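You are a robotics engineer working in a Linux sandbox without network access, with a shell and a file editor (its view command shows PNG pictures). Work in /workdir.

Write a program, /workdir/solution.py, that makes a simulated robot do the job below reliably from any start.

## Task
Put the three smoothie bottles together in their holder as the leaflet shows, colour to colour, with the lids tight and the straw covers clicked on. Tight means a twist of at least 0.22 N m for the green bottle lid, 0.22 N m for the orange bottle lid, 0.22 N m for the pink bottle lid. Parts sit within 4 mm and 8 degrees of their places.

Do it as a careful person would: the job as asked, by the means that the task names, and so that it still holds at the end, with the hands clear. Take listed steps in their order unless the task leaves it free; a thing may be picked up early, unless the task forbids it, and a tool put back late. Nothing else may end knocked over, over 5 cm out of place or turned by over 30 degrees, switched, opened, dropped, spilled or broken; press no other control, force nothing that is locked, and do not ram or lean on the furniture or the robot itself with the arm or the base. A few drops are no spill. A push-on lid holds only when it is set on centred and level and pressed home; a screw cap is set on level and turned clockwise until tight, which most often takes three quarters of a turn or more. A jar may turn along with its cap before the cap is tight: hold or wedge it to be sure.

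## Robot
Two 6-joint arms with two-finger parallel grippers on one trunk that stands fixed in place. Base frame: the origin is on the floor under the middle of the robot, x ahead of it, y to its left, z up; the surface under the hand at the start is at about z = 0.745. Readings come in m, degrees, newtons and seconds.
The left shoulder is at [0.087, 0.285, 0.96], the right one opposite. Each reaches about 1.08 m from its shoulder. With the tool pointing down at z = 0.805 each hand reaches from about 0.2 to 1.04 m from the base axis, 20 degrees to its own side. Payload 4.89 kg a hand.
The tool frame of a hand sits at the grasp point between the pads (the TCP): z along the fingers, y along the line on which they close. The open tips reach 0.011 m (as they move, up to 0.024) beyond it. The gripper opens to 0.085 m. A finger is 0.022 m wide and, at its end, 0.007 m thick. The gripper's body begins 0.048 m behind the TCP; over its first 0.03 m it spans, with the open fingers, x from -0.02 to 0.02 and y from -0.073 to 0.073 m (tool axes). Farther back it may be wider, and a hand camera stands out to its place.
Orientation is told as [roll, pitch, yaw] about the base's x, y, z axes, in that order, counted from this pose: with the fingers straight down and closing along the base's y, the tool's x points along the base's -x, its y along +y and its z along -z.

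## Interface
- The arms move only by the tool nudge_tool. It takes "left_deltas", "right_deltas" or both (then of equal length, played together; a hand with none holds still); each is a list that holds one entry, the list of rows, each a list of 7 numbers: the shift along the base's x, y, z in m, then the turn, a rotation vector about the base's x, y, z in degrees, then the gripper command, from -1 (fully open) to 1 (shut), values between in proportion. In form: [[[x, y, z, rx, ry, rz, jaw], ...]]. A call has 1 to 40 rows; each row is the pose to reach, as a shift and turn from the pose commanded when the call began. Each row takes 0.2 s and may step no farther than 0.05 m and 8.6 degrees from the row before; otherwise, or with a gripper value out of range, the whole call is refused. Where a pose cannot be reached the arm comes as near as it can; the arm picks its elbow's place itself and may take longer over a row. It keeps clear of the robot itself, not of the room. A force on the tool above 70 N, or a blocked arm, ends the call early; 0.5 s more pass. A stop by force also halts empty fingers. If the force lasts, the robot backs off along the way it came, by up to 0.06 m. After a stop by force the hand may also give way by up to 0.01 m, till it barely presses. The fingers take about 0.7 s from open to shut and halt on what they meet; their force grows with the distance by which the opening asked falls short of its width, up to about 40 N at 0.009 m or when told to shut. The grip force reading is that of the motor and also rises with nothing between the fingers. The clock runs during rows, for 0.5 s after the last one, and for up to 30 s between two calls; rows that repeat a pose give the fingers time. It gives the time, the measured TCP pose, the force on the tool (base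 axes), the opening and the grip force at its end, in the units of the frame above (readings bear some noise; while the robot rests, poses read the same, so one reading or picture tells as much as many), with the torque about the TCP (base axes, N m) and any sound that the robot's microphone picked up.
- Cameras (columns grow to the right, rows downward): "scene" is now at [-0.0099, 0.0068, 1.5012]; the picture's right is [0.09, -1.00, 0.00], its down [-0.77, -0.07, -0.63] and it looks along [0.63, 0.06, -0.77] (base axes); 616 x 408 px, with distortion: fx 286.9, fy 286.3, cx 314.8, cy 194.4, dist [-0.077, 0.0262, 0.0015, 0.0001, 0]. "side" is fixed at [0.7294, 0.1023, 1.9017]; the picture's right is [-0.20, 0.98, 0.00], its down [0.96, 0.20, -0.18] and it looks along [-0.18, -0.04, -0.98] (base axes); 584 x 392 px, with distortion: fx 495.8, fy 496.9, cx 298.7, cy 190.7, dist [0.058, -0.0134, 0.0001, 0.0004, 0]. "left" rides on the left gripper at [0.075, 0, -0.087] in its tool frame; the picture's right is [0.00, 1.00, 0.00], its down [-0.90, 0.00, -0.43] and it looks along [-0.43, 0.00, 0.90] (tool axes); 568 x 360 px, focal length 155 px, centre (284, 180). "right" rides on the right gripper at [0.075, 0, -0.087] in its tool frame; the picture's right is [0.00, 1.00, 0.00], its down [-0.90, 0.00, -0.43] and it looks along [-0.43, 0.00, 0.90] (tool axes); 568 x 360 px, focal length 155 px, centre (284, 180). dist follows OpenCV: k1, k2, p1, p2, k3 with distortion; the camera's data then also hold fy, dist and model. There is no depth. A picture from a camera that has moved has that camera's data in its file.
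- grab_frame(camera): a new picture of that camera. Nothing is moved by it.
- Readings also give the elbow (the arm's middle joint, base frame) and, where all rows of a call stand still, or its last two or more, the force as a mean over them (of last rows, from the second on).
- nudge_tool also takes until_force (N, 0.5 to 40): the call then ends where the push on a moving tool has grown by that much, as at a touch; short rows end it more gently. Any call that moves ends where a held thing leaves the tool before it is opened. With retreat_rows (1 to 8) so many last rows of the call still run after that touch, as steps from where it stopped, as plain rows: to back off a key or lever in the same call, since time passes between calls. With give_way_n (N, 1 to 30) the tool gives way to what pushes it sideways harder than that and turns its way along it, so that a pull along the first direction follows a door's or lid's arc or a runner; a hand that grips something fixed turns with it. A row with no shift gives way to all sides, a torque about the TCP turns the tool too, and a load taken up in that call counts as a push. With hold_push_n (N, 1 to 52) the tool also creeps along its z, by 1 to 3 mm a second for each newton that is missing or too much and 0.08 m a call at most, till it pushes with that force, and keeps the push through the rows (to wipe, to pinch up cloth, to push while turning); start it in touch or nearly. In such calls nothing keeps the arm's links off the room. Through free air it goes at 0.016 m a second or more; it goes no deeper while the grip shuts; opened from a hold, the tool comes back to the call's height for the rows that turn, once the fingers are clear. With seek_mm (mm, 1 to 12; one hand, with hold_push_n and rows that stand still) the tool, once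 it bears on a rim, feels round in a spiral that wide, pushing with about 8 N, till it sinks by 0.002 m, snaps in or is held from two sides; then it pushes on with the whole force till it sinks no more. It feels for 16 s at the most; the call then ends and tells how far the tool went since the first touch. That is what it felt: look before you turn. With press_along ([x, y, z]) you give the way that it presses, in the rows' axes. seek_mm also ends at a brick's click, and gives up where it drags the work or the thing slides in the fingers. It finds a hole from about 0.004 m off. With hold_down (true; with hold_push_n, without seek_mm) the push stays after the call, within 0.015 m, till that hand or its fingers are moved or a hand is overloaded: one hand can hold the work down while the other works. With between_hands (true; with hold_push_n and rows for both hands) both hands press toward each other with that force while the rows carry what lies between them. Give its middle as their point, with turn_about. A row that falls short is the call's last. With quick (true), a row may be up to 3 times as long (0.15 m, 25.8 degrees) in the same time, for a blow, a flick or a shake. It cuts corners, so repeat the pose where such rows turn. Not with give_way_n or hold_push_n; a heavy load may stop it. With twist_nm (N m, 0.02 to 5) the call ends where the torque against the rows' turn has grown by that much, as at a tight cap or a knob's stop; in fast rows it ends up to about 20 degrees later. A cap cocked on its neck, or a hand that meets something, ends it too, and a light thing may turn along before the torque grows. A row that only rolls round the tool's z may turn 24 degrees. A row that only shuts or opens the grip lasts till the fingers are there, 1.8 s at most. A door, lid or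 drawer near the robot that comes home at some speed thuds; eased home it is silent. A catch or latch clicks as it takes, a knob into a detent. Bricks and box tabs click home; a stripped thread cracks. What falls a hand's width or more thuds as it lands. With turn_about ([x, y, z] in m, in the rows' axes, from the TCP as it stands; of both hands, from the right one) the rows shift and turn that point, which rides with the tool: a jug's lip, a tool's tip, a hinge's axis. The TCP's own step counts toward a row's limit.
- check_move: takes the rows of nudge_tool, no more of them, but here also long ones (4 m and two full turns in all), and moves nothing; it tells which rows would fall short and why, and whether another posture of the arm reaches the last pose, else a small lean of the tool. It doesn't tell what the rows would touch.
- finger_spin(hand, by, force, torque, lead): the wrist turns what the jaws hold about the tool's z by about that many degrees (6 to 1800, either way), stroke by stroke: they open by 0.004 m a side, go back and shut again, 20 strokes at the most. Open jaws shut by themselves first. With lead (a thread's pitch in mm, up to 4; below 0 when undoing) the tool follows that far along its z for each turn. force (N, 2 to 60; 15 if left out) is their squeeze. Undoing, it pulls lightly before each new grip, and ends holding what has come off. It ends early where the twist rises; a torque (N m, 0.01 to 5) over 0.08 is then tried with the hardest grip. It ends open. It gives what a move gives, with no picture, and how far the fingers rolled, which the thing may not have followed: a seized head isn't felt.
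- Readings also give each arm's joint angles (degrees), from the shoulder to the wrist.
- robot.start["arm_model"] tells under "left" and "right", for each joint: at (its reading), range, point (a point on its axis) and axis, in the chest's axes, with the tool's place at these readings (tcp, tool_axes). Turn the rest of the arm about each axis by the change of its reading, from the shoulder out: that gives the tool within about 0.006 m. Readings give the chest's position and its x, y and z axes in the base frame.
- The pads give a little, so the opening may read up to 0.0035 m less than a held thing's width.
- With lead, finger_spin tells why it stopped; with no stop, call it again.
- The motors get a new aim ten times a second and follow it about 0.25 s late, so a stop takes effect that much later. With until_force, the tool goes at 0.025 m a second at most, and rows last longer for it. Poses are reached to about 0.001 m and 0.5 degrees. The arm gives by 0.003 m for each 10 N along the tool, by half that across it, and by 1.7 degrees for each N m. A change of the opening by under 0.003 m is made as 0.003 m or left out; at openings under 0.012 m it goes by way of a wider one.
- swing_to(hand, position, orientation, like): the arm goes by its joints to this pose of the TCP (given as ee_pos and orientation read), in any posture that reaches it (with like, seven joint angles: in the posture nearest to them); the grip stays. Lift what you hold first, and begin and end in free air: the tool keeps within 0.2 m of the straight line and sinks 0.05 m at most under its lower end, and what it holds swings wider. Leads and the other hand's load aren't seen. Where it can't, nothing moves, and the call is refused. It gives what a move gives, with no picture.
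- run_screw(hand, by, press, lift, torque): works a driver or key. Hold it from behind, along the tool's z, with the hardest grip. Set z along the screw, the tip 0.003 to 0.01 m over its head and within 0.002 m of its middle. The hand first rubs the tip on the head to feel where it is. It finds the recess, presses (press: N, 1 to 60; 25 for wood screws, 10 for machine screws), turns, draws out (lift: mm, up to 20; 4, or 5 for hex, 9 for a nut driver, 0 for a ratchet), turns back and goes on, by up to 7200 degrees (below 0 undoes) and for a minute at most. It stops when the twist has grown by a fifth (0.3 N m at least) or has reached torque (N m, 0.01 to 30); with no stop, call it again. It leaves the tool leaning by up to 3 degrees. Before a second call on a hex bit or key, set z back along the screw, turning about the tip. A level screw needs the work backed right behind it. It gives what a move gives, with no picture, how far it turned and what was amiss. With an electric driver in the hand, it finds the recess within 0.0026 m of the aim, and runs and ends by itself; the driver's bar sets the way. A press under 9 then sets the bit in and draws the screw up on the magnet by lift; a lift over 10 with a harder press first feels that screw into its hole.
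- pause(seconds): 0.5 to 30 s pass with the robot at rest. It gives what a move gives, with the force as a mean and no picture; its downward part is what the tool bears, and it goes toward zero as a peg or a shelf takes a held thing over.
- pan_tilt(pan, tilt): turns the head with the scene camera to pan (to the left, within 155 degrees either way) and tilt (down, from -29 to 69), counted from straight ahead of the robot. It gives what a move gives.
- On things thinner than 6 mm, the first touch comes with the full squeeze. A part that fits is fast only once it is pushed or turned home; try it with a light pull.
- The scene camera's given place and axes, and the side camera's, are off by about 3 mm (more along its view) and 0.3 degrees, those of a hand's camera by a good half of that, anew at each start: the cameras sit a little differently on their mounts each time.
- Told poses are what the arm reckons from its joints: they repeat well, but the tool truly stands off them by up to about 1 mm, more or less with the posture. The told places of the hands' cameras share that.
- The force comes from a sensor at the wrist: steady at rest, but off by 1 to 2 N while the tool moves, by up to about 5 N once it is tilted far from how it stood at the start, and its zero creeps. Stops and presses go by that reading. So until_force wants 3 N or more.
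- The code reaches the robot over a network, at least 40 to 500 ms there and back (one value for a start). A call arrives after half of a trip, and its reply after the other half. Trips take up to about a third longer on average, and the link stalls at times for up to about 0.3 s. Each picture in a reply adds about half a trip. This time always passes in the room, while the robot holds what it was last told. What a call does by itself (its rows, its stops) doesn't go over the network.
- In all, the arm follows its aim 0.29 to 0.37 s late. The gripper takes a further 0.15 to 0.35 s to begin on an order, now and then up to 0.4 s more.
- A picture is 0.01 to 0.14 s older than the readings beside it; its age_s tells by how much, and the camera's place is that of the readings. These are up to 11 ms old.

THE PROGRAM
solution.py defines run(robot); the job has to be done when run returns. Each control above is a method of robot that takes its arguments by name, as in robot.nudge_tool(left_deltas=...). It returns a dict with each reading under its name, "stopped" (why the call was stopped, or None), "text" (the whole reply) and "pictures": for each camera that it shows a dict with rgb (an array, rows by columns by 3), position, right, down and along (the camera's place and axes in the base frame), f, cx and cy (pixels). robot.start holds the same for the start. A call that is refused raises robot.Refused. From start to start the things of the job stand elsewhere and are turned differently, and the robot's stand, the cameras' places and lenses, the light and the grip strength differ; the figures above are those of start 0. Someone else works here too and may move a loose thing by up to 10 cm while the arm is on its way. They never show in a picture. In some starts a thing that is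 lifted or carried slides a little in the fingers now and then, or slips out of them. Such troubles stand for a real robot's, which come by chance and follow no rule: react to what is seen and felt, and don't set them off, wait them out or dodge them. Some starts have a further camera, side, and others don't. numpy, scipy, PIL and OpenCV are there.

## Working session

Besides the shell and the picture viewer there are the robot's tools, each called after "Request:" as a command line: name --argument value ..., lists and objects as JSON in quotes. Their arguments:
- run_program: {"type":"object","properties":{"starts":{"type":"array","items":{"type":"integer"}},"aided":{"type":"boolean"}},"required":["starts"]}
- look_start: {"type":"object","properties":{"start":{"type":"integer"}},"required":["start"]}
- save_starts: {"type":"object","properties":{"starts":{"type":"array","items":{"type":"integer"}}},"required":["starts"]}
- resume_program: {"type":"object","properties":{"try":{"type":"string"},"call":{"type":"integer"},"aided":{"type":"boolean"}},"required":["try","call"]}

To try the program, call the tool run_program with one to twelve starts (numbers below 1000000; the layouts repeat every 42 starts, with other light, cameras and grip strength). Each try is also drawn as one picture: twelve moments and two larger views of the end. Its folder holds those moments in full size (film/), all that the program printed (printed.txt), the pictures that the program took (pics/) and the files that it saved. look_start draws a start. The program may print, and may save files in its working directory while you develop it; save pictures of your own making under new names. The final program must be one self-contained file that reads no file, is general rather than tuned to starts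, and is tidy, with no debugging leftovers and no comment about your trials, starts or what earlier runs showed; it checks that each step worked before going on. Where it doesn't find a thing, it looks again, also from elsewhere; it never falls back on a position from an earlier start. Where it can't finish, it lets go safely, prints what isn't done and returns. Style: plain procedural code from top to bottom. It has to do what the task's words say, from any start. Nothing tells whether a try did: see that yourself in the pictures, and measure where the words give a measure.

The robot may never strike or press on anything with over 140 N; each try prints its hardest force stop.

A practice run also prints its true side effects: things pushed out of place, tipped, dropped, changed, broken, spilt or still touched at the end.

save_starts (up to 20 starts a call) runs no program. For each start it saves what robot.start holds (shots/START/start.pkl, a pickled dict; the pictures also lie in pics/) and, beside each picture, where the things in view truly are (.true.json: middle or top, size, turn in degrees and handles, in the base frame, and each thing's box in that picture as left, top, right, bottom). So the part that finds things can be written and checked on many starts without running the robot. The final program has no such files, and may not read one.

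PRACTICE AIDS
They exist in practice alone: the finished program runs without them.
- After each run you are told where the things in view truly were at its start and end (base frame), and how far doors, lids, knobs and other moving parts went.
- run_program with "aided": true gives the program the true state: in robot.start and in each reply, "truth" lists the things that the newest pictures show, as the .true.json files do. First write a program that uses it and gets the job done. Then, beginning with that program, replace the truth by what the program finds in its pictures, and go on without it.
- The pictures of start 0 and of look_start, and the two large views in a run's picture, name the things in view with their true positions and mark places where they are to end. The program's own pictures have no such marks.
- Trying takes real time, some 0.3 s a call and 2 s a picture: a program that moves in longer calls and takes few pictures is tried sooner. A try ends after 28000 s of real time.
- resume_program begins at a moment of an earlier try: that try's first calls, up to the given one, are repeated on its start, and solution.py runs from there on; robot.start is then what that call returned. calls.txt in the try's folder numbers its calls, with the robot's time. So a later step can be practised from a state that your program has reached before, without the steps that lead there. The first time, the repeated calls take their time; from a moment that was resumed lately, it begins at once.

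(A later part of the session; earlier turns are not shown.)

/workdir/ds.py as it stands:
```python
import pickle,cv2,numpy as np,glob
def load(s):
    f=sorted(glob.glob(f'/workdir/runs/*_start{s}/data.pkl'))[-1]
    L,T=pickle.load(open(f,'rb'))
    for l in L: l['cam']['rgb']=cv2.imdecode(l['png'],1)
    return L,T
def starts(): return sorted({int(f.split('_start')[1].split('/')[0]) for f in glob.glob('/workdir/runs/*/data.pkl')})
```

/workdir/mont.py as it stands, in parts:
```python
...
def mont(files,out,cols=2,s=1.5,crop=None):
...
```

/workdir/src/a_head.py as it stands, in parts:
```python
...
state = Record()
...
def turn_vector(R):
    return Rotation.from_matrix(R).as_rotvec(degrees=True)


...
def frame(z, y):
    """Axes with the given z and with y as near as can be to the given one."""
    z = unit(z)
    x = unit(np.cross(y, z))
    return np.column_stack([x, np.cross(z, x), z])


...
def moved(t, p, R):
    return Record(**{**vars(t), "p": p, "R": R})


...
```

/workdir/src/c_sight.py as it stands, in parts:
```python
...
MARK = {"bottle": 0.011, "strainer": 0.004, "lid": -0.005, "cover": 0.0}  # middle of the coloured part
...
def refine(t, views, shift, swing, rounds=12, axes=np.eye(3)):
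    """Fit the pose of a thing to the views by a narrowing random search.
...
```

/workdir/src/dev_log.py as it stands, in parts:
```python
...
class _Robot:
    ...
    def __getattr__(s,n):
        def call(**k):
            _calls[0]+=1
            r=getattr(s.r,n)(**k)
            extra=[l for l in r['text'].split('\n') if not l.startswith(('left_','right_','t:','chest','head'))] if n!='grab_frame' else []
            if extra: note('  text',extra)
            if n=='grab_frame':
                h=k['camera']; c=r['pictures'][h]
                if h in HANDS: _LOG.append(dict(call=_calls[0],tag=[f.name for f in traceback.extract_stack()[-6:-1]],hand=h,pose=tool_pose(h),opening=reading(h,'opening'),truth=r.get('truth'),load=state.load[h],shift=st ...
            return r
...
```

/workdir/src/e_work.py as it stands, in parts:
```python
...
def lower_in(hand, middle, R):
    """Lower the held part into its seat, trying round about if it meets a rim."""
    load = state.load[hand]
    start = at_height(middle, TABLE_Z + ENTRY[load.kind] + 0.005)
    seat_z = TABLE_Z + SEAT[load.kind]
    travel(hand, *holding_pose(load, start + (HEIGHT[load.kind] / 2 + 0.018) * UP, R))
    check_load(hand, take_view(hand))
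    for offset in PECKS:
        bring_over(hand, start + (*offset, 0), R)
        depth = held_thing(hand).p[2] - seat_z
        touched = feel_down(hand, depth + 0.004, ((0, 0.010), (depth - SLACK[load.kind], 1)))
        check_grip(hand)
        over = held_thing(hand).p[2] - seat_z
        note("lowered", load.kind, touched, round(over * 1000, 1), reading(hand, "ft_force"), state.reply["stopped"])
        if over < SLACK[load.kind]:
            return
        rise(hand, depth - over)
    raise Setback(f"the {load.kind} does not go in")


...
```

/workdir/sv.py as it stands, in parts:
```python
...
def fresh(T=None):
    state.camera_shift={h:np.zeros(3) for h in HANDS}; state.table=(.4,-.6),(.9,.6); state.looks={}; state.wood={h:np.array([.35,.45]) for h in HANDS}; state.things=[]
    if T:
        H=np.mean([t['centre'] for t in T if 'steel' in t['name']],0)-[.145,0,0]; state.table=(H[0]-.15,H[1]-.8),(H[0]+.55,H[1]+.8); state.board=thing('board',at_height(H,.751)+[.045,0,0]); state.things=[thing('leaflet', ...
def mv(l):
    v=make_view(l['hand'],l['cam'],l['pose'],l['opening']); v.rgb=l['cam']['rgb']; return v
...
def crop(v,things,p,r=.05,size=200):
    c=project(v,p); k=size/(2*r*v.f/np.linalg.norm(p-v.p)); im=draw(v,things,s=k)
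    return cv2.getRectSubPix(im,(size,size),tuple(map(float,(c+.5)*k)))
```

Request:
run_program --starts '[0,2,3]' --aided true

```text
start 0: the program ran to its end; ended at 303 s after 141 calls; force stops 0; side effects: none; picture: runs/010_start0/film.png
truly, at the start (base frame, m): green smoothie bottle middle [0.715, 0.139, 0.819], turned -27.0 degrees; strainer insert middle [0.613, 0.255, 0.772], turned -133.0 degrees; steel straw middle [0.706, 0.075, 0.841], turned -90.0 degrees; orange smoothie bottle middle [0.633, 0.496, 0.772], turned -31.0 degrees; strainer insert middle [0.8, 0.339, 0.764], turned -120.0 degrees; steel straw middle [0.706, 0.02, 0.841], turned -90.0 degrees; pink smoothie bottle middle [0.682, 0.442, 0.807], turned -116.0 degrees; strainer insert middle [0.427, 0.354, 0.76], turned 51.0 degrees; steel straw middle [0.706, -0.035, 0.841], turned -90.0 degrees; green bottle lid middle [0.523, -0.292, 0.775], turned 10.0 degrees; green straw cover middle [0.556, -0.406, 0.759], turned -100.0 degrees; orange bottle lid middle [0.426, -0.114, 0.77], turned 31.0 degrees; orange straw cover middle [0.482, 0.056, 0.77], turned 151.0 degrees; pink bottle lid middle [0.556, -0.199, 0.775], turned -35.0 degrees; pink straw cover middle [0.801, -0.289, 0.758], turned -84.0 degrees; bottle holder middle [0.561, 0.02, 0.784], turned -90.0 degrees
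truly, at the end (base frame, m): green smoothie bottle middle [0.56, 0.105, 0.824], turned 179.0 degrees; strainer insert middle [0.613, 0.255, 0.772], turned -133.0 degrees; steel straw middle [0.706, 0.075, 0.841], turned -90.0 degrees; orange smoothie bottle middle [0.689, -0.157, 0.819], turned -123.0 degrees; strainer insert middle [0.8, 0.339, 0.764], turned -120.0 degrees; steel straw middle [0.706, 0.02, 0.841], turned -90.0 degrees; pink smoothie bottle middle [0.682, 0.442, 0.807], turned -116.0 degrees; strainer insert middle [0.427, 0.354, 0.76], turned 51.0 degrees; steel straw middle [0.706, -0.035, 0.841], turned -90.0 degrees; green bottle lid middle [0.523, -0.292, 0.775], turned 10.0 degrees; green straw cover middle [0.556, -0.406, 0.759], turned -100.0 degrees; orange bottle lid middle [0.426, -0.114, 0.77], turned 31.0 degrees; orange straw cover middle [0.482, 0.059, 0.771], turned 90.0 degrees; pink bottle lid middle [0.556, -0.199, 0.775], turned -35.0 degrees; pink straw cover middle [0.801, -0.289, 0.758], turned -84.0 degrees; cork board middle [0.606, 0.02, 0.773], turned -90.0 degrees
not done bottle orange
fitted 1 setbacks 7  cpu 26

start 2: the program ran to its end; ended at 314 s after 173 calls; force stops 0; side effects: none; picture: runs/010_start2/film.png
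truly, at the start (base frame, m): green smoothie bottle middle [0.644, -0.057, 0.819], turned -7.0 degrees; strainer insert middle [0.451, 0.217, 0.772], turned 75.0 degrees; steel straw middle [0.706, -0.025, 0.841], turned -90.0 degrees; orange smoothie bottle middle [0.708, 0.158, 0.819], turned 79.0 degrees; strainer insert middle [0.602, 0.331, 0.764], turned 141.0 degrees; steel straw middle [0.706, -0.08, 0.841], turned -90.0 degrees; pink smoothie bottle middle [0.849, 0.225, 0.772], turned 81.0 degrees; strainer insert middle [0.52, 0.248, 0.772], turned 94.0 degrees; steel straw middle [0.706, -0.135, 0.841], turned -90.0 degrees; green bottle lid middle [0.538, -0.324, 0.775], turned -122.0 degrees; green straw cover middle [0.746, -0.423, 0.77], turned -30.0 degrees; orange bottle lid middle [0.427, -0.25, 0.77], turned 67.0 degrees; orange straw cover middle [0.737, 0.019, 0.77], turned 104.0 degrees; pink bottle lid middle [0.649, -0.244, 0.775], turned 82.0 degrees; pink straw cover middle [0.803, -0.346, 0.758], turned -59.0 degrees; bottle holder middle [0.561, -0.08, 0.784], turned -90.0 degrees
truly, at the end (base frame, m): green smoothie bottle middle [0.561, 0.006, 0.824], turned -1.0 degrees; strainer insert middle [0.451, 0.217, 0.772], turned 75.0 degrees; steel straw middle [0.706, -0.025, 0.841], turned -90.0 degrees; orange smoothie bottle middle [0.561, -0.08, 0.824], turned 90.0 degrees; strainer insert middle [0.602, 0.331, 0.764], turned 141.0 degrees; steel straw middle [0.706, -0.08, 0.841], turned -90.0 degrees; pink smoothie bottle middle [0.849, 0.225, 0.772], turned 81.0 degrees; strainer insert middle [0.52, 0.248, 0.772], turned 94.0 degrees; steel straw middle [0.706, -0.135, 0.841], turned -90.0 degrees; green bottle lid middle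 [0.538, -0.324, 0.775], turned -122.0 degrees; green straw cover middle [0.744, -0.426, 0.77], turned -122.0 degrees; orange bottle lid middle [0.427, -0.25, 0.77], turned 67.0 degrees; orange straw cover middle [0.74, 0.021, 0.77], turned 28.0 degrees; pink bottle lid middle [0.649, -0.244, 0.775], turned 82.0 degrees; pink straw cover middle [0.803, -0.346, 0.758], turned -59.0 degrees; bottle leaflet middle [0.919, -0.033, 0.878], turned -88.0 degrees
not done bottle pink
fitted 2 setbacks 8  cpu 29

start 3: the program ran to its end; ended at 677 s after 312 calls; force stops 0; side effects: none; picture: runs/010_start3/film.png
truly, at the start (base frame, m): green smoothie bottle middle [0.577, 0.227, 0.819], turned -108.0 degrees; strainer insert middle [0.401, 0.363, 0.772], turned 26.0 degrees; steel straw middle [0.556, 0.125, 0.841], turned -90.0 degrees; orange smoothie bottle middle [0.549, 0.378, 0.819], turned 2.0 degrees; strainer insert middle [0.484, 0.479, 0.765], turned 112.0 degrees; steel straw middle [0.556, 0.07, 0.841], turned -90.0 degrees; pink smoothie bottle middle [0.597, 0.571, 0.772], turned 0.0 degrees; strainer insert middle [0.6, 0.305, 0.772], turned 15.0 degrees; steel straw middle [0.556, 0.015, 0.841], turned -90.0 degrees; green bottle lid middle [0.466, -0.232, 0.775], turned 176.0 degrees; green straw cover middle [0.486, -0.301, 0.77], turned 143.0 degrees; orange bottle lid middle [0.283, 0.027, 0.771], turned 82.0 degrees; orange straw cover middle [0.531, -0.052, 0.77], turned 110.0 degrees; pink bottle lid middle [0.609, -0.266, 0.775], turned 111.0 degrees; pink straw cover middle [0.66, -0.173, 0.758], turned 34.0 degrees; bottle leaflet middle [0.74, 0.17, 0.878], turned -89.0 degrees
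truly, at the end (base frame, m): green smoothie bottle middle [0.411, 0.155, 0.824], turned -90.0 degrees; strainer insert middle [0.397, 0.328, 0.772], turned 131.0 degrees; steel straw middle [0.556, 0.125, 0.841], turned -90.0 degrees; orange smoothie bottle middle [0.411, 0.069, 0.824], turned -1.0 degrees; strainer insert middle [0.484, 0.479, 0.765], turned 112.0 degrees; steel straw middle [0.556, 0.07, 0.841], turned -90.0 degrees; pink smoothie bottle middle [0.411, -0.015, 0.824], turned -4.0 degrees; strainer insert middle [0.6, 0.305, 0.772], turned 15.0 degrees; steel straw middle [0.556, 0.015, 0.841], turned -90.0 degrees; green bottle lid middle [0.466, -0.232, 0.775], turned 176.0 degrees; green straw cover middle [0.484, -0.298, 0.77], turned 120.0 degrees; orange bottle lid middle [0.283, 0.027, 0.771], turned 82.0 degrees; orange straw cover middle [0.529, -0.05, 0.77], turned 146.0 degrees; pink bottle lid middle [0.609, -0.266, 0.775], turned 111.0 degrees; pink straw cover middle [0.66, -0.173, 0.758], turned 34.0 degrees; bottle holder middle [0.411, 0.07, 0.784], turned -90.0 degrees
not done strainer green
fitted 3 setbacks 8  cpu 33
```

```bash
cd /workdir; for s in 0 2; do echo == $s; grep -v "text\| miss" runs/010_start$s/log.txt | cut -c1-170 | head -42; done; echo == 3; cut -c1-200 runs/010_start3/log.txt | sed -n '1,22p;60,100p'
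```

```text
== 0
  38   96.5 studied bottle green left [0.7154 0.1399 0.819 ] 0
  41  107.6 before grasp bottle [0.7 1.5 0. ] 0.38
  44  114.3 gripped bottle 0.0544 40.1 [0.0, -0.6, 0.3]
  45  114.3 first seen [-1.   0.   2.5] 0.2 0.42
  48  125.4 set down 0.2
  58  145.2 studied bottle green left [0.7092 0.1833 0.819 ] 0
  60  148.1 before grasp bottle [-1.2  0.1  0. ] 0.47
  63  154.8 gripped bottle 0.0544 39.3 [-0.2, -1.0, 1.2]
  64  154.8 first seen [-2.3  0.   4.2] 0.8 0.59
  67  159.4 in hand bottle [-0.3 -0.  -1.6] 1.1 0.47
  67  159.4 aim bottle [0.5604 0.1065 0.782 ] 0.63 holder [0.2 0.4 0. ] 0.1
  69  161.4 in hand bottle [-0.3 -0.  -0.7] 0.6 0.48
  71  167.5 lowered bottle True 0.3 [-0.4, -1.2, 0.6] stopped in row 18 (left hand): the force on the tool changed by as much as was asked; the commanded pose now lies on
  79  181.6 seated bottle [-0.3 -1.7  0.2] 1.2 0.29
  87  197.7 studied bottle orange left [0.6339 0.498  0.7727] 90
  89  201.5 before grasp bottle [-8.3  0.6  0. ] 0.04
  89  201.5 SETBACK bottle orange the bottle has moved None
  98  217.2 SETBACK bottle orange the bottle is not where it was None
 106  232.7 studied bottle orange left [0.6579 0.588  0.7725] 90
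 108  235.4 before grasp bottle [-1.2  0.3  0. ] 0.43
 111  241.9 gripped bottle 0.0544 39.9 [-0.5, -0.6, 0.9]
 112  241.9 first seen [-0.7  0.   2.3] 0.0 0.17
 115  252.3 set down 2.7
 126  273.6 studied bottle orange left [0.59  0.543 0.807] 0
 128  276.2 before grasp bottle [-0.6  0.2  0. ] 0.53
 131  282.9 gripped bottle 0.0552 39.6 [-0.3, -0.6, 0.5]
 132  282.9 first seen [-1.7 -0.   3.3] 0.6 0.52
 135  289.1 in hand bottle [-1.2  0.   1.2] 0.1 0.51
 135  289.1 aim bottle [0.56   0.0209 0.782 ] 0.78 holder [1.3 0.1 0. ] -0.2
 137  291.7 in hand bottle [ 0.7  0.  -4.1] 2.5 0.38
 137  291.7 SETBACK bottle orange the bottle has slid in the fingers None
 139  300.1 set down 0.1
 141  303.3 SETBACK bottle orange the left arm has no free way None
 141  303.3 SETBACK bottle orange the left arm has no free way None
 141  303.3 SETBACK bottle orange the left arm has no free way None
 141  303.3 SETBACK bottle orange the left arm has no free way None
== 2
  39   94.2 studied bottle green right [ 0.6431 -0.0573  0.819 ] 0
  41   99.9 before grasp bottle [-0.2  0.7  0. ] 0.53
  44  105.6 gripped bottle 0.0544 35.8 [0.1, -0.4, 0.4]
  45  105.6 first seen [-2.6  0.   6.8] 1.6 0.54
  48  108.8 in hand bottle [-0.1 -0.  -0.4] 0.3 0.54
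  48  108.8 aim bottle [0.5607 0.0048 0.782 ] 0.95 holder [-1.1  1.   0. ] -0.1
  50  110.3 in hand bottle [ 0.6 -0.  -0.4] 0.2 0.41
  52  113.5 lowered bottle True 40.9 [-0.9, 0.2, 0.2] stopped in row 7 (right hand): the force on the tool changed by as much as was asked; the commanded pose now lies on
  57  119.9 lowered bottle True 41.8 [-0.3, 0.1, -0.3] stopped in row 7 (right hand): the force on the tool changed by as much as was asked; the commanded pose now lies o
  60  124.0 lowered bottle True 41.3 [-1.1, -0.1, 0.2] stopped in row 7 (right hand): the force on the tool changed by as much as was asked; the commanded pose now lies o
  65  130.4 lowered bottle True 41.3 [-0.2, -1.1, -0.7] stopped in row 7 (right hand): the force on the tool changed by as much as was asked; the commanded pose now lies 
  69  138.0 lowered bottle True 0.2 [-0.1, 0.4, 0.2] stopped in row 18 (right hand): the force on the tool changed by as much as was asked; the commanded pose now lies on
  77  152.2 seated bottle [-2.4  0.5 -0.1] 2.2 0.37
  86  172.2 studied bottle orange left [0.7088 0.1571 0.819 ] 0
  88  174.8 before grasp bottle [0.2 0.1 0. ] 0.51
  91  180.5 gripped bottle 0.054 35.4 [-0.8, 0.0, 1.3]
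  92  180.5 first seen [-1.7 -0.   3.8] 0.6 0.61
  95  186.1 in hand bottle [-0.1  0.  -0.4] 0.0 0.51
  95  186.1 aim bottle [ 0.5614 -0.0805  0.782 ] 0.92 holder [-0.8  0.7  0. ] -0.4
  97  187.6 in hand bottle [-0.1 -0.  -0.2] 0.4 0.5
 101  195.4 lowered bottle True 0.3 [-0.5, -0.4, 0.6] stopped in row 19 (left hand): the force on the tool changed by as much as was asked; the commanded pose now lies on
 109  209.9 seated bottle [-0.7 -2.9  1. ] 3.1 0.3
 117  226.0 studied bottle pink left [0.8509 0.2235 0.7737] 89
 117  226.0 SETBACK bottle pink the left hand has no room to take the bottle None
 125  238.6 studied bottle pink left [0.8508 0.224  0.7731] 89
 125  238.6 SETBACK bottle pink the left hand has no room to take the bottle None
 133  251.3 studied bottle pink left [0.8509 0.2233 0.7729] 89
 133  251.3 SETBACK bottle pink the left hand has no room to take the bottle None
 141  264.0 studied bottle pink left [0.8511 0.2232 0.7737] 89
 141  264.0 SETBACK bottle pink the left hand has no room to take the bottle None
 149  276.7 studied bottle pink left [0.8511 0.2234 0.773 ] 89
 149  276.7 SETBACK bottle pink the left hand has no room to take the bottle None
 157  288.8 studied bottle pink left [0.8511 0.2234 0.7736] 89
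 157  288.8 SETBACK bottle pink the left hand has no room to take the bottle None
 165  301.5 studied bottle pink left [0.851  0.2229 0.7735] 89
 165  301.5 SETBACK bottle pink the left hand has no room to take the bottle None
 173  314.2 studied bottle pink left [0.851  0.2233 0.7733] 89
 173  314.2 SETBACK bottle pink the left hand has no room to take the bottle None
== 3
   1    0.0   text ["right joints allow a turn about the tool's z of: [150.0, -190.0]"]
   2    4.2   text ["left joints allow a turn about the tool's z of: [190.0, -150.0]"]
   4    7.9   text ["left joints allow a turn about the tool's z of: [140.0, -200.0]"]
   6   12.1   text ["left joints allow a turn about the tool's z of: [150.0, -190.0]"]
   8   15.0   text ["left joints allow a turn about the tool's z of: [180.0, -160.0]"]
  10   18.6   text ["left joints allow a turn about the tool's z of: [190.0, -160.0]"]
  12   21.4   text ["left joints allow a turn about the tool's z of: [190.0, -160.0]"]
  13   25.4   text ["right joints allow a turn about the tool's z of: [180.0, -160.0]"]
  15   28.3   text ["right joints allow a turn about the tool's z of: [180.0, -170.0]"]
  17   31.3   text ["right joints allow a turn about the tool's z of: [150.0, -190.0]"]
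  19   34.9   text ["right joints allow a turn about the tool's z of: [140.0, -200.0]"]
  21   37.8   text ["right joints allow a turn about the tool's z of: [50.0, -300.0]"]
  23   58.9   text ["right joints allow a turn about the tool's z of: [210.0, -130.0]"]
  25   65.4   text ["right joints allow a turn about the tool's z of: [210.0, -130.0]"]
  26   71.7   text ["left joints allow a turn about the tool's z of: [120.0, -220.0]"]
  28   77.9   text ["left joints allow a turn about the tool's z of: [280.0, -60.0]"]
  30   84.3   text ["left joints allow a turn about the tool's z of: [310.0, -30.0]"]
  32   87.6   text ["left joints allow a turn about the tool's z of: [230.0, -120.0]"]
  34   91.8   text ["left joints allow a turn about the tool's z of: [130.0, -210.0]"]
  36   96.1   text ["left joints allow a turn about the tool's z of: [40.0, -300.0]"]
  37  100.3 studied bottle green left [0.5759 0.2269 0.819 ] 0
  38  100.3   text ["left joints allow a turn about the tool's z of: [70.0, -270.0]"]
  75  170.0   text ["left joints allow a turn about the tool's z of: [70.0, -270.0]"]
  76  172.1   text ["left joints allow a turn about the tool's z of: [120.0, -220.0]"]
  77  177.1 in hand bottle [-0.6  0.  -0. ] 0.1 0.55
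  77  177.1 aim bottle [0.4099 0.0699 0.782 ] 0.77 holder [1.2 1.4 0. ] -0.9
  78  177.1   text ["left joints allow a turn about the tool's z of: [110.0, -230.0]"]
  79  179.4 in hand bottle [-0.8  0.   1.3] 0.5 0.57
  80  179.4   text ["left joints allow a turn about the tool's z of: [110.0, -230.0]"]
  80  181.5 miss [ 0.6 -0.3  0. ] 0.22
  81  181.5   text ["left joints allow a turn about the tool's z of: [110.0, -230.0]"]
  81  183.0 miss [ 0.5 -0.3 -0. ] 0.22
  82  183.0   text ["left joints allow a turn about the tool's z of: [110.0, -230.0]"]
  83  184.4   text ["left joints allow a turn about the tool's z of: [110.0, -230.0]", "stopped in row 18 (left hand): the force on the tool changed by as much as was asked; the commanded pose now lie
  83  188.9 lowered bottle True 0.3 [0.3, 0.6, 0.2] stopped in row 18 (left hand): the force on the tool changed by as much as was asked; the commanded pose now lies on the row's line, as far along as
  84  188.9   text ["left joints allow a turn about the tool's z of: [110.0, -230.0]"]
  85  190.5   text ["left joints allow a turn about the tool's z of: [110.0, -230.0]"]
  86  192.4   text ["left joints allow a turn about the tool's z of: [110.0, -240.0]"]
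  88  194.6   text ["left joints allow a turn about the tool's z of: [220.0, -120.0]"]
  90  199.2   text ["left joints allow a turn about the tool's z of: [340.0, 0.0]"]
  91  204.3 seated bottle [-1.1 -0.4 -2.6] 0.9 0.31
  92  204.3   text ["left joints allow a turn about the tool's z of: [320.0, -20.0]"]
  94  209.6   text ["left joints allow a turn about the tool's z of: [240.0, -100.0]"]
  96  213.9   text ["left joints allow a turn about the tool's z of: [140.0, -200.0]"]
  98  218.1   text ["left joints allow a turn about the tool's z of: [50.0, -300.0]"]
  99  222.3 studied bottle pink left [0.5958 0.5719 0.7728] 90
 100  222.3   text ["left joints allow a turn about the tool's z of: [40.0, -310.0]"]
 101  225.4 before grasp bottle [-0.2  4.1  0. ] 0.36
 102  225.4   text ["left joints allow a turn about the tool's z of: [40.0, -310.0]"]
 103  227.7   text ["left joints allow a turn about the tool's z of: [40.0, -310.0]"]
 104  230.9   text ["left joints allow a turn about the tool's z of: [40.0, -310.0]"]
 104  232.6 gripped bottle 0.0545 28.0 [0.3, 0.3, -1.3]
 105  232.6 first seen [ 0.6 -0.   3. ] 0.7 0.31
 106  232.6   text ["left joints allow a turn about the tool's z of: [40.0, -310.0]"]
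 107  234.6   text ["left joints allow a turn about the tool's z of: [170.0, -170.0]"]
 108  240.7   text ["left joints allow a turn about the tool's z of: [170.0, -170.0]", "stopped in row 10 (left hand): the force on the tool changed by as much as was asked; the commanded pose now lie
 108  243.5 set down 2.1
 109  243.5   text ["left joints allow a turn about the tool's z of: [170.0, -170.0]"]
 110  245.2   text ["left joints allow a turn about the tool's z of: [170.0, -170.0]"]
 111  247.0   text ["left joints allow a turn about the tool's z of: [280.0, -60.0]"]
 113  251.5   text ["left joints allow a turn about the tool's z of: [190.0, -150.0]"]
 115  255.7   text ["left joints allow a turn about the tool's z of: [90.0, -250.0]"]
 117  259.9   text ["left joints allow a turn about the tool's z of: [10.0, -340.0]"]
```

```bash
cd /workdir; sed -i "s/if not l.startswith(('left_','right_','t:','chest','head'))\]/if not l.startswith(('left_','right_','t:','chest','head','left joints','right joints')) and 'changed by as much' not in l]/" src/dev_log.py; sed -i 's/, reading(hand, "ft_force"), state.reply\["stopped"\])$/, reading(hand, "ft_force"))/' src/e_work.py; grep -v "joints allow" runs/010_start3/log.txt | cut -c1-150 | sed -n '27,80p'; grep " miss" runs/010_start2/log.txt; grep "joints allow" runs/010_start3/log.txt | sed -n 22p
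```

```text
 108  243.5 set down 2.1
 118  264.1 studied bottle pink left [0.5956 0.5681 0.807 ] 0
 120  269.0 before grasp bottle [0.7 1.5 0. ] 0.51
 123  276.6 gripped bottle 0.0545 27.6 [0.5, 0.1, 1.1]
 124  276.6 first seen [-2.2  0.   7.4] 1.4 0.52
 127  285.2 in hand bottle [ 0.1 -0.  -0.4] 0.1 0.54
 127  285.2 aim bottle [ 0.4102 -0.0147  0.782 ] 0.78 holder [0.  1.8 0. ] -2.5
 129  287.4 in hand bottle [-0.  -0.  -0.1] 0.1 0.54
 130  289.5 miss [-0.3 -0.4 -0. ] 0.28
 131  294.0 lowered bottle True 0.3 [-0.1, 0.0, 0.2] stopped in row 18 (left hand): the force on the tool changed by as much as was asked; the command
 139  312.4 seated bottle [ 0.2 -0.1 -1.9] 0.6 0.38
 147  331.5 studied strainer green left [0.3997 0.3626 0.772 ] 0
 149  333.9 before grasp strainer [1.  0.5 0. ] 0.64
 152  340.2 gripped strainer 0.0416 27.7 [-0.3, 0.7, 0.5]
 153  340.2 first seen [0.6 0.  1.6] 0.3 0.56
 156  345.6 in hand strainer [ 2.8 -0.  -4.5] 1.3 0.55
 156  345.6 SETBACK strainer green the strainer has slid in the fingers None
 158  356.0 set down -0.0
 168  376.3 studied strainer green left [0.3953 0.3272 0.772 ] 0
 170  378.6 before grasp strainer [1.4 0.3 0. ] 0.65
 173  385.3 gripped strainer 0.0413 28.0 [0.0, 0.2, 0.6]
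 174  385.3 first seen [ 2.6  0.  -0.2] 0.6 0.52
 177  390.4 in hand strainer [ 1.8 -0.  -2.8] 2.4 0.56
 177  390.4 SETBACK strainer green the holder is not to be seen None
 179  400.9 set down 0.0
 189  421.2 studied strainer green left [0.3953 0.3278 0.772 ] 0
 191  423.5 before grasp strainer [1.2 0.4 0. ] 0.65
 194  430.0 gripped strainer 0.0416 28.5 [-0.1, 0.2, 0.2]
 195  430.0 first seen [1.6 0.  0.3] 0.3 0.52
 198  435.1 in hand strainer [ 2.4  0.  -3. ] 0.9 0.53
 198  435.1 SETBACK strainer green the holder is not to be seen None
 200  445.7 set down 0.0
 210  466.0 studied strainer green left [0.3958 0.3285 0.772 ] 0
 212  468.3 before grasp strainer [1.2 0.1 0. ] 0.64
 215  474.8 gripped strainer 0.0419 27.4 [-0.4, -0.2, 1.4]
 216  474.8 first seen [0.5 0.  1.5] 0.0 0.57
 219  479.9 in hand strainer [ 3.4 -0.  -4.3] 1.4 0.56
 219  479.9 SETBACK strainer green the strainer has slid in the fingers None
 222  491.1 set down 0.3
 232  511.3 studied strainer green left [0.3955 0.3274 0.772 ] 0
 234  513.7 before grasp strainer [1.1 0.6 0. ] 0.65
 237  520.3 gripped strainer 0.0419 27.4 [0.0, -0.2, 0.2]
 238  520.3 first seen [-0.7  0.   3.1] 1.8 0.56
 241  525.4 in hand strainer [ 4.6 -0.  -6.2] 0.2 0.58
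 241  525.4 SETBACK strainer green the strainer has slid in the fingers None
 244  536.6 set down -0.1
 254  556.9 studied strainer green left [0.3957 0.328  0.772 ] 0
 256  559.2 before grasp strainer [1. 0. 0.] 0.64
 259  565.8 gripped strainer 0.0422 28.7 [-0.1, -0.4, 0.4]
 260  565.8 first seen [-0.1  0.   2.2] 1.5 0.56
 263  570.9 in hand strainer [ 4.  -0.  -5.2] 0.3 0.55
 263  570.9 SETBACK strainer green the strainer has slid in the fingers None
 266  582.2 set down -0.2
 276  602.6 studied strainer green left [0.3953 0.3279 0.772 ] 0
  51  111.6 miss [-0.   0.3  0. ] 0.22
  54  115.8 miss [-0.7  0.3  0. ] 0.22
  55  116.9 miss [-0.6  0.3  0. ] 0.22
  59  122.1 miss [-0.2  0.2 -0. ] 0.1
  62  126.2 miss [-0.7  0.8 -0. ] 0.1
  63  127.3 miss [ 0.1 -0.6  0. ] 0.1
  67  132.6 miss [-0.1 -1.  -0. ] 0.3
  68  133.7 miss [-0.   0.1  0. ] 0.3
  98  188.9 miss [-0.5 -0.3 -0. ] 0.22
  99  190.0 miss [-0.4 -0.3 -0. ] 0.22
  40  103.5   text ["left joints allow a turn about the tool's z of: [70.0, -270.0]"]
```

```bash
cd /workdir; cat >> sv.py <<'E'
def run_views(d):
    L,things=pickle.load(open(f'/workdir/runs/{d}/views.pkl','rb'))
    fresh(); 
    for t in things:
        if t.kind=='board': state.board=t; state.table=t.p[:2]+(-.215,-.78),t.p[:2]+(.455,.78)
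        if t.kind=='leaflet': state.leaflet=t; state.things=[t]
        if t.kind=='holder': state.holder=t
    return L,things
def rv(l):
    l['cam']['rgb']=cv2.imdecode(l['png'],1); state.camera_shift[l['hand']]=l['shift']; return mv(l)
E
cat > t5.py <<'E'
from sv import *; from mont import mont; import sys
ims=[]
for d in sys.argv[1:]:
    L,_=run_views(d); last=None; line=''
    for l in L:
        ld=l['load']
        if ld is None or ld.kind=='straw': continue
        v=rv(l); p,R=v.tool; t=moved(ld,p+R@ld.p,R@ld.R)
        ax=frame(t.p+MARK[t.kind]*t.R[:,2]-v.p,R[:,1])
        f=refine(t,[v],(.003,0,0),(0,4,0),axes=ax)
        if last is None or not np.allclose(last.p,ld.p): line+='\n%s %d %s'%(d[4:],l['call'],ld.kind)
        last=ld
        line+=' | %.1f %.1f %.2f'%(((f.p+MARK[t.kind]*f.R[:,2]-t.p-MARK[t.kind]*t.R[:,2])@ax[:,0])*1000,turn_vector(f.R@t.R.T)@R[:,1],f.share)
        ims.append(crop(v,[f],f.p,.06,150))
    print(line)
mont(ims[:44],'v/a.jpg',11,1.0)
E
python t5.py 010_start0 010_start2 010_start3
```

```text
start0 45 bottle | 0.4 0.1 0.46
start0 64 bottle | -0.4 -1.0 0.46 | -1.7 -2.6 0.42 | -1.3 -2.2 0.39
start0 112 bottle | 0.9 2.4 0.17
start0 132 bottle | -0.2 -0.9 0.47 | -0.7 -2.1 0.39 | -1.1 -2.0 0.39

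start2 45 bottle | 0.3 0.4 0.35 | -0.1 0.3 0.46 | 0.5 -0.1 0.27
start2 92 bottle | 0.0 -0.9 0.57 | -0.3 -1.3 0.45 | -0.3 -1.3 0.48

start3 43 bottle | 1.2 -1.0 0.44 | 0.8 -2.9 0.44 | 1.0 -2.6 0.47
start3 74 bottle | 1.0 -0.2 0.45 | 0.1 -2.7 0.47 | 0.2 -3.0 0.43
start3 105 bottle | 2.6 -0.2 0.26
start3 124 bottle | 1.0 -0.2 0.38 | 0.7 0.7 0.42 | 0.7 0.3 0.40
start3 153 strainer | 1.4 0.4 0.56 | 1.0 -2.2 0.52
start3 174 strainer | 1.8 0.5 0.54 | 1.4 -2.1 0.51
start3 195 strainer | 1.5 -0.5 0.52 | 1.5 -2.6 0.49
start3 216 strainer | 1.5 -0.2 0.55 | 1.6 -3.4 0.53
start3 238 strainer | 1.7 -1.0 0.54 | 1.1 -1.9 0.53
start3 260 strainer | 1.6 0.5 0.56 | 1.1 -1.8 0.50
start3 282 strainer | 1.5 0.8 0.57 | 0.6 -1.7 0.52
start3 304 strainer | 1.5 -1.8 0.53 | 1.0 -2.0 0.52
```

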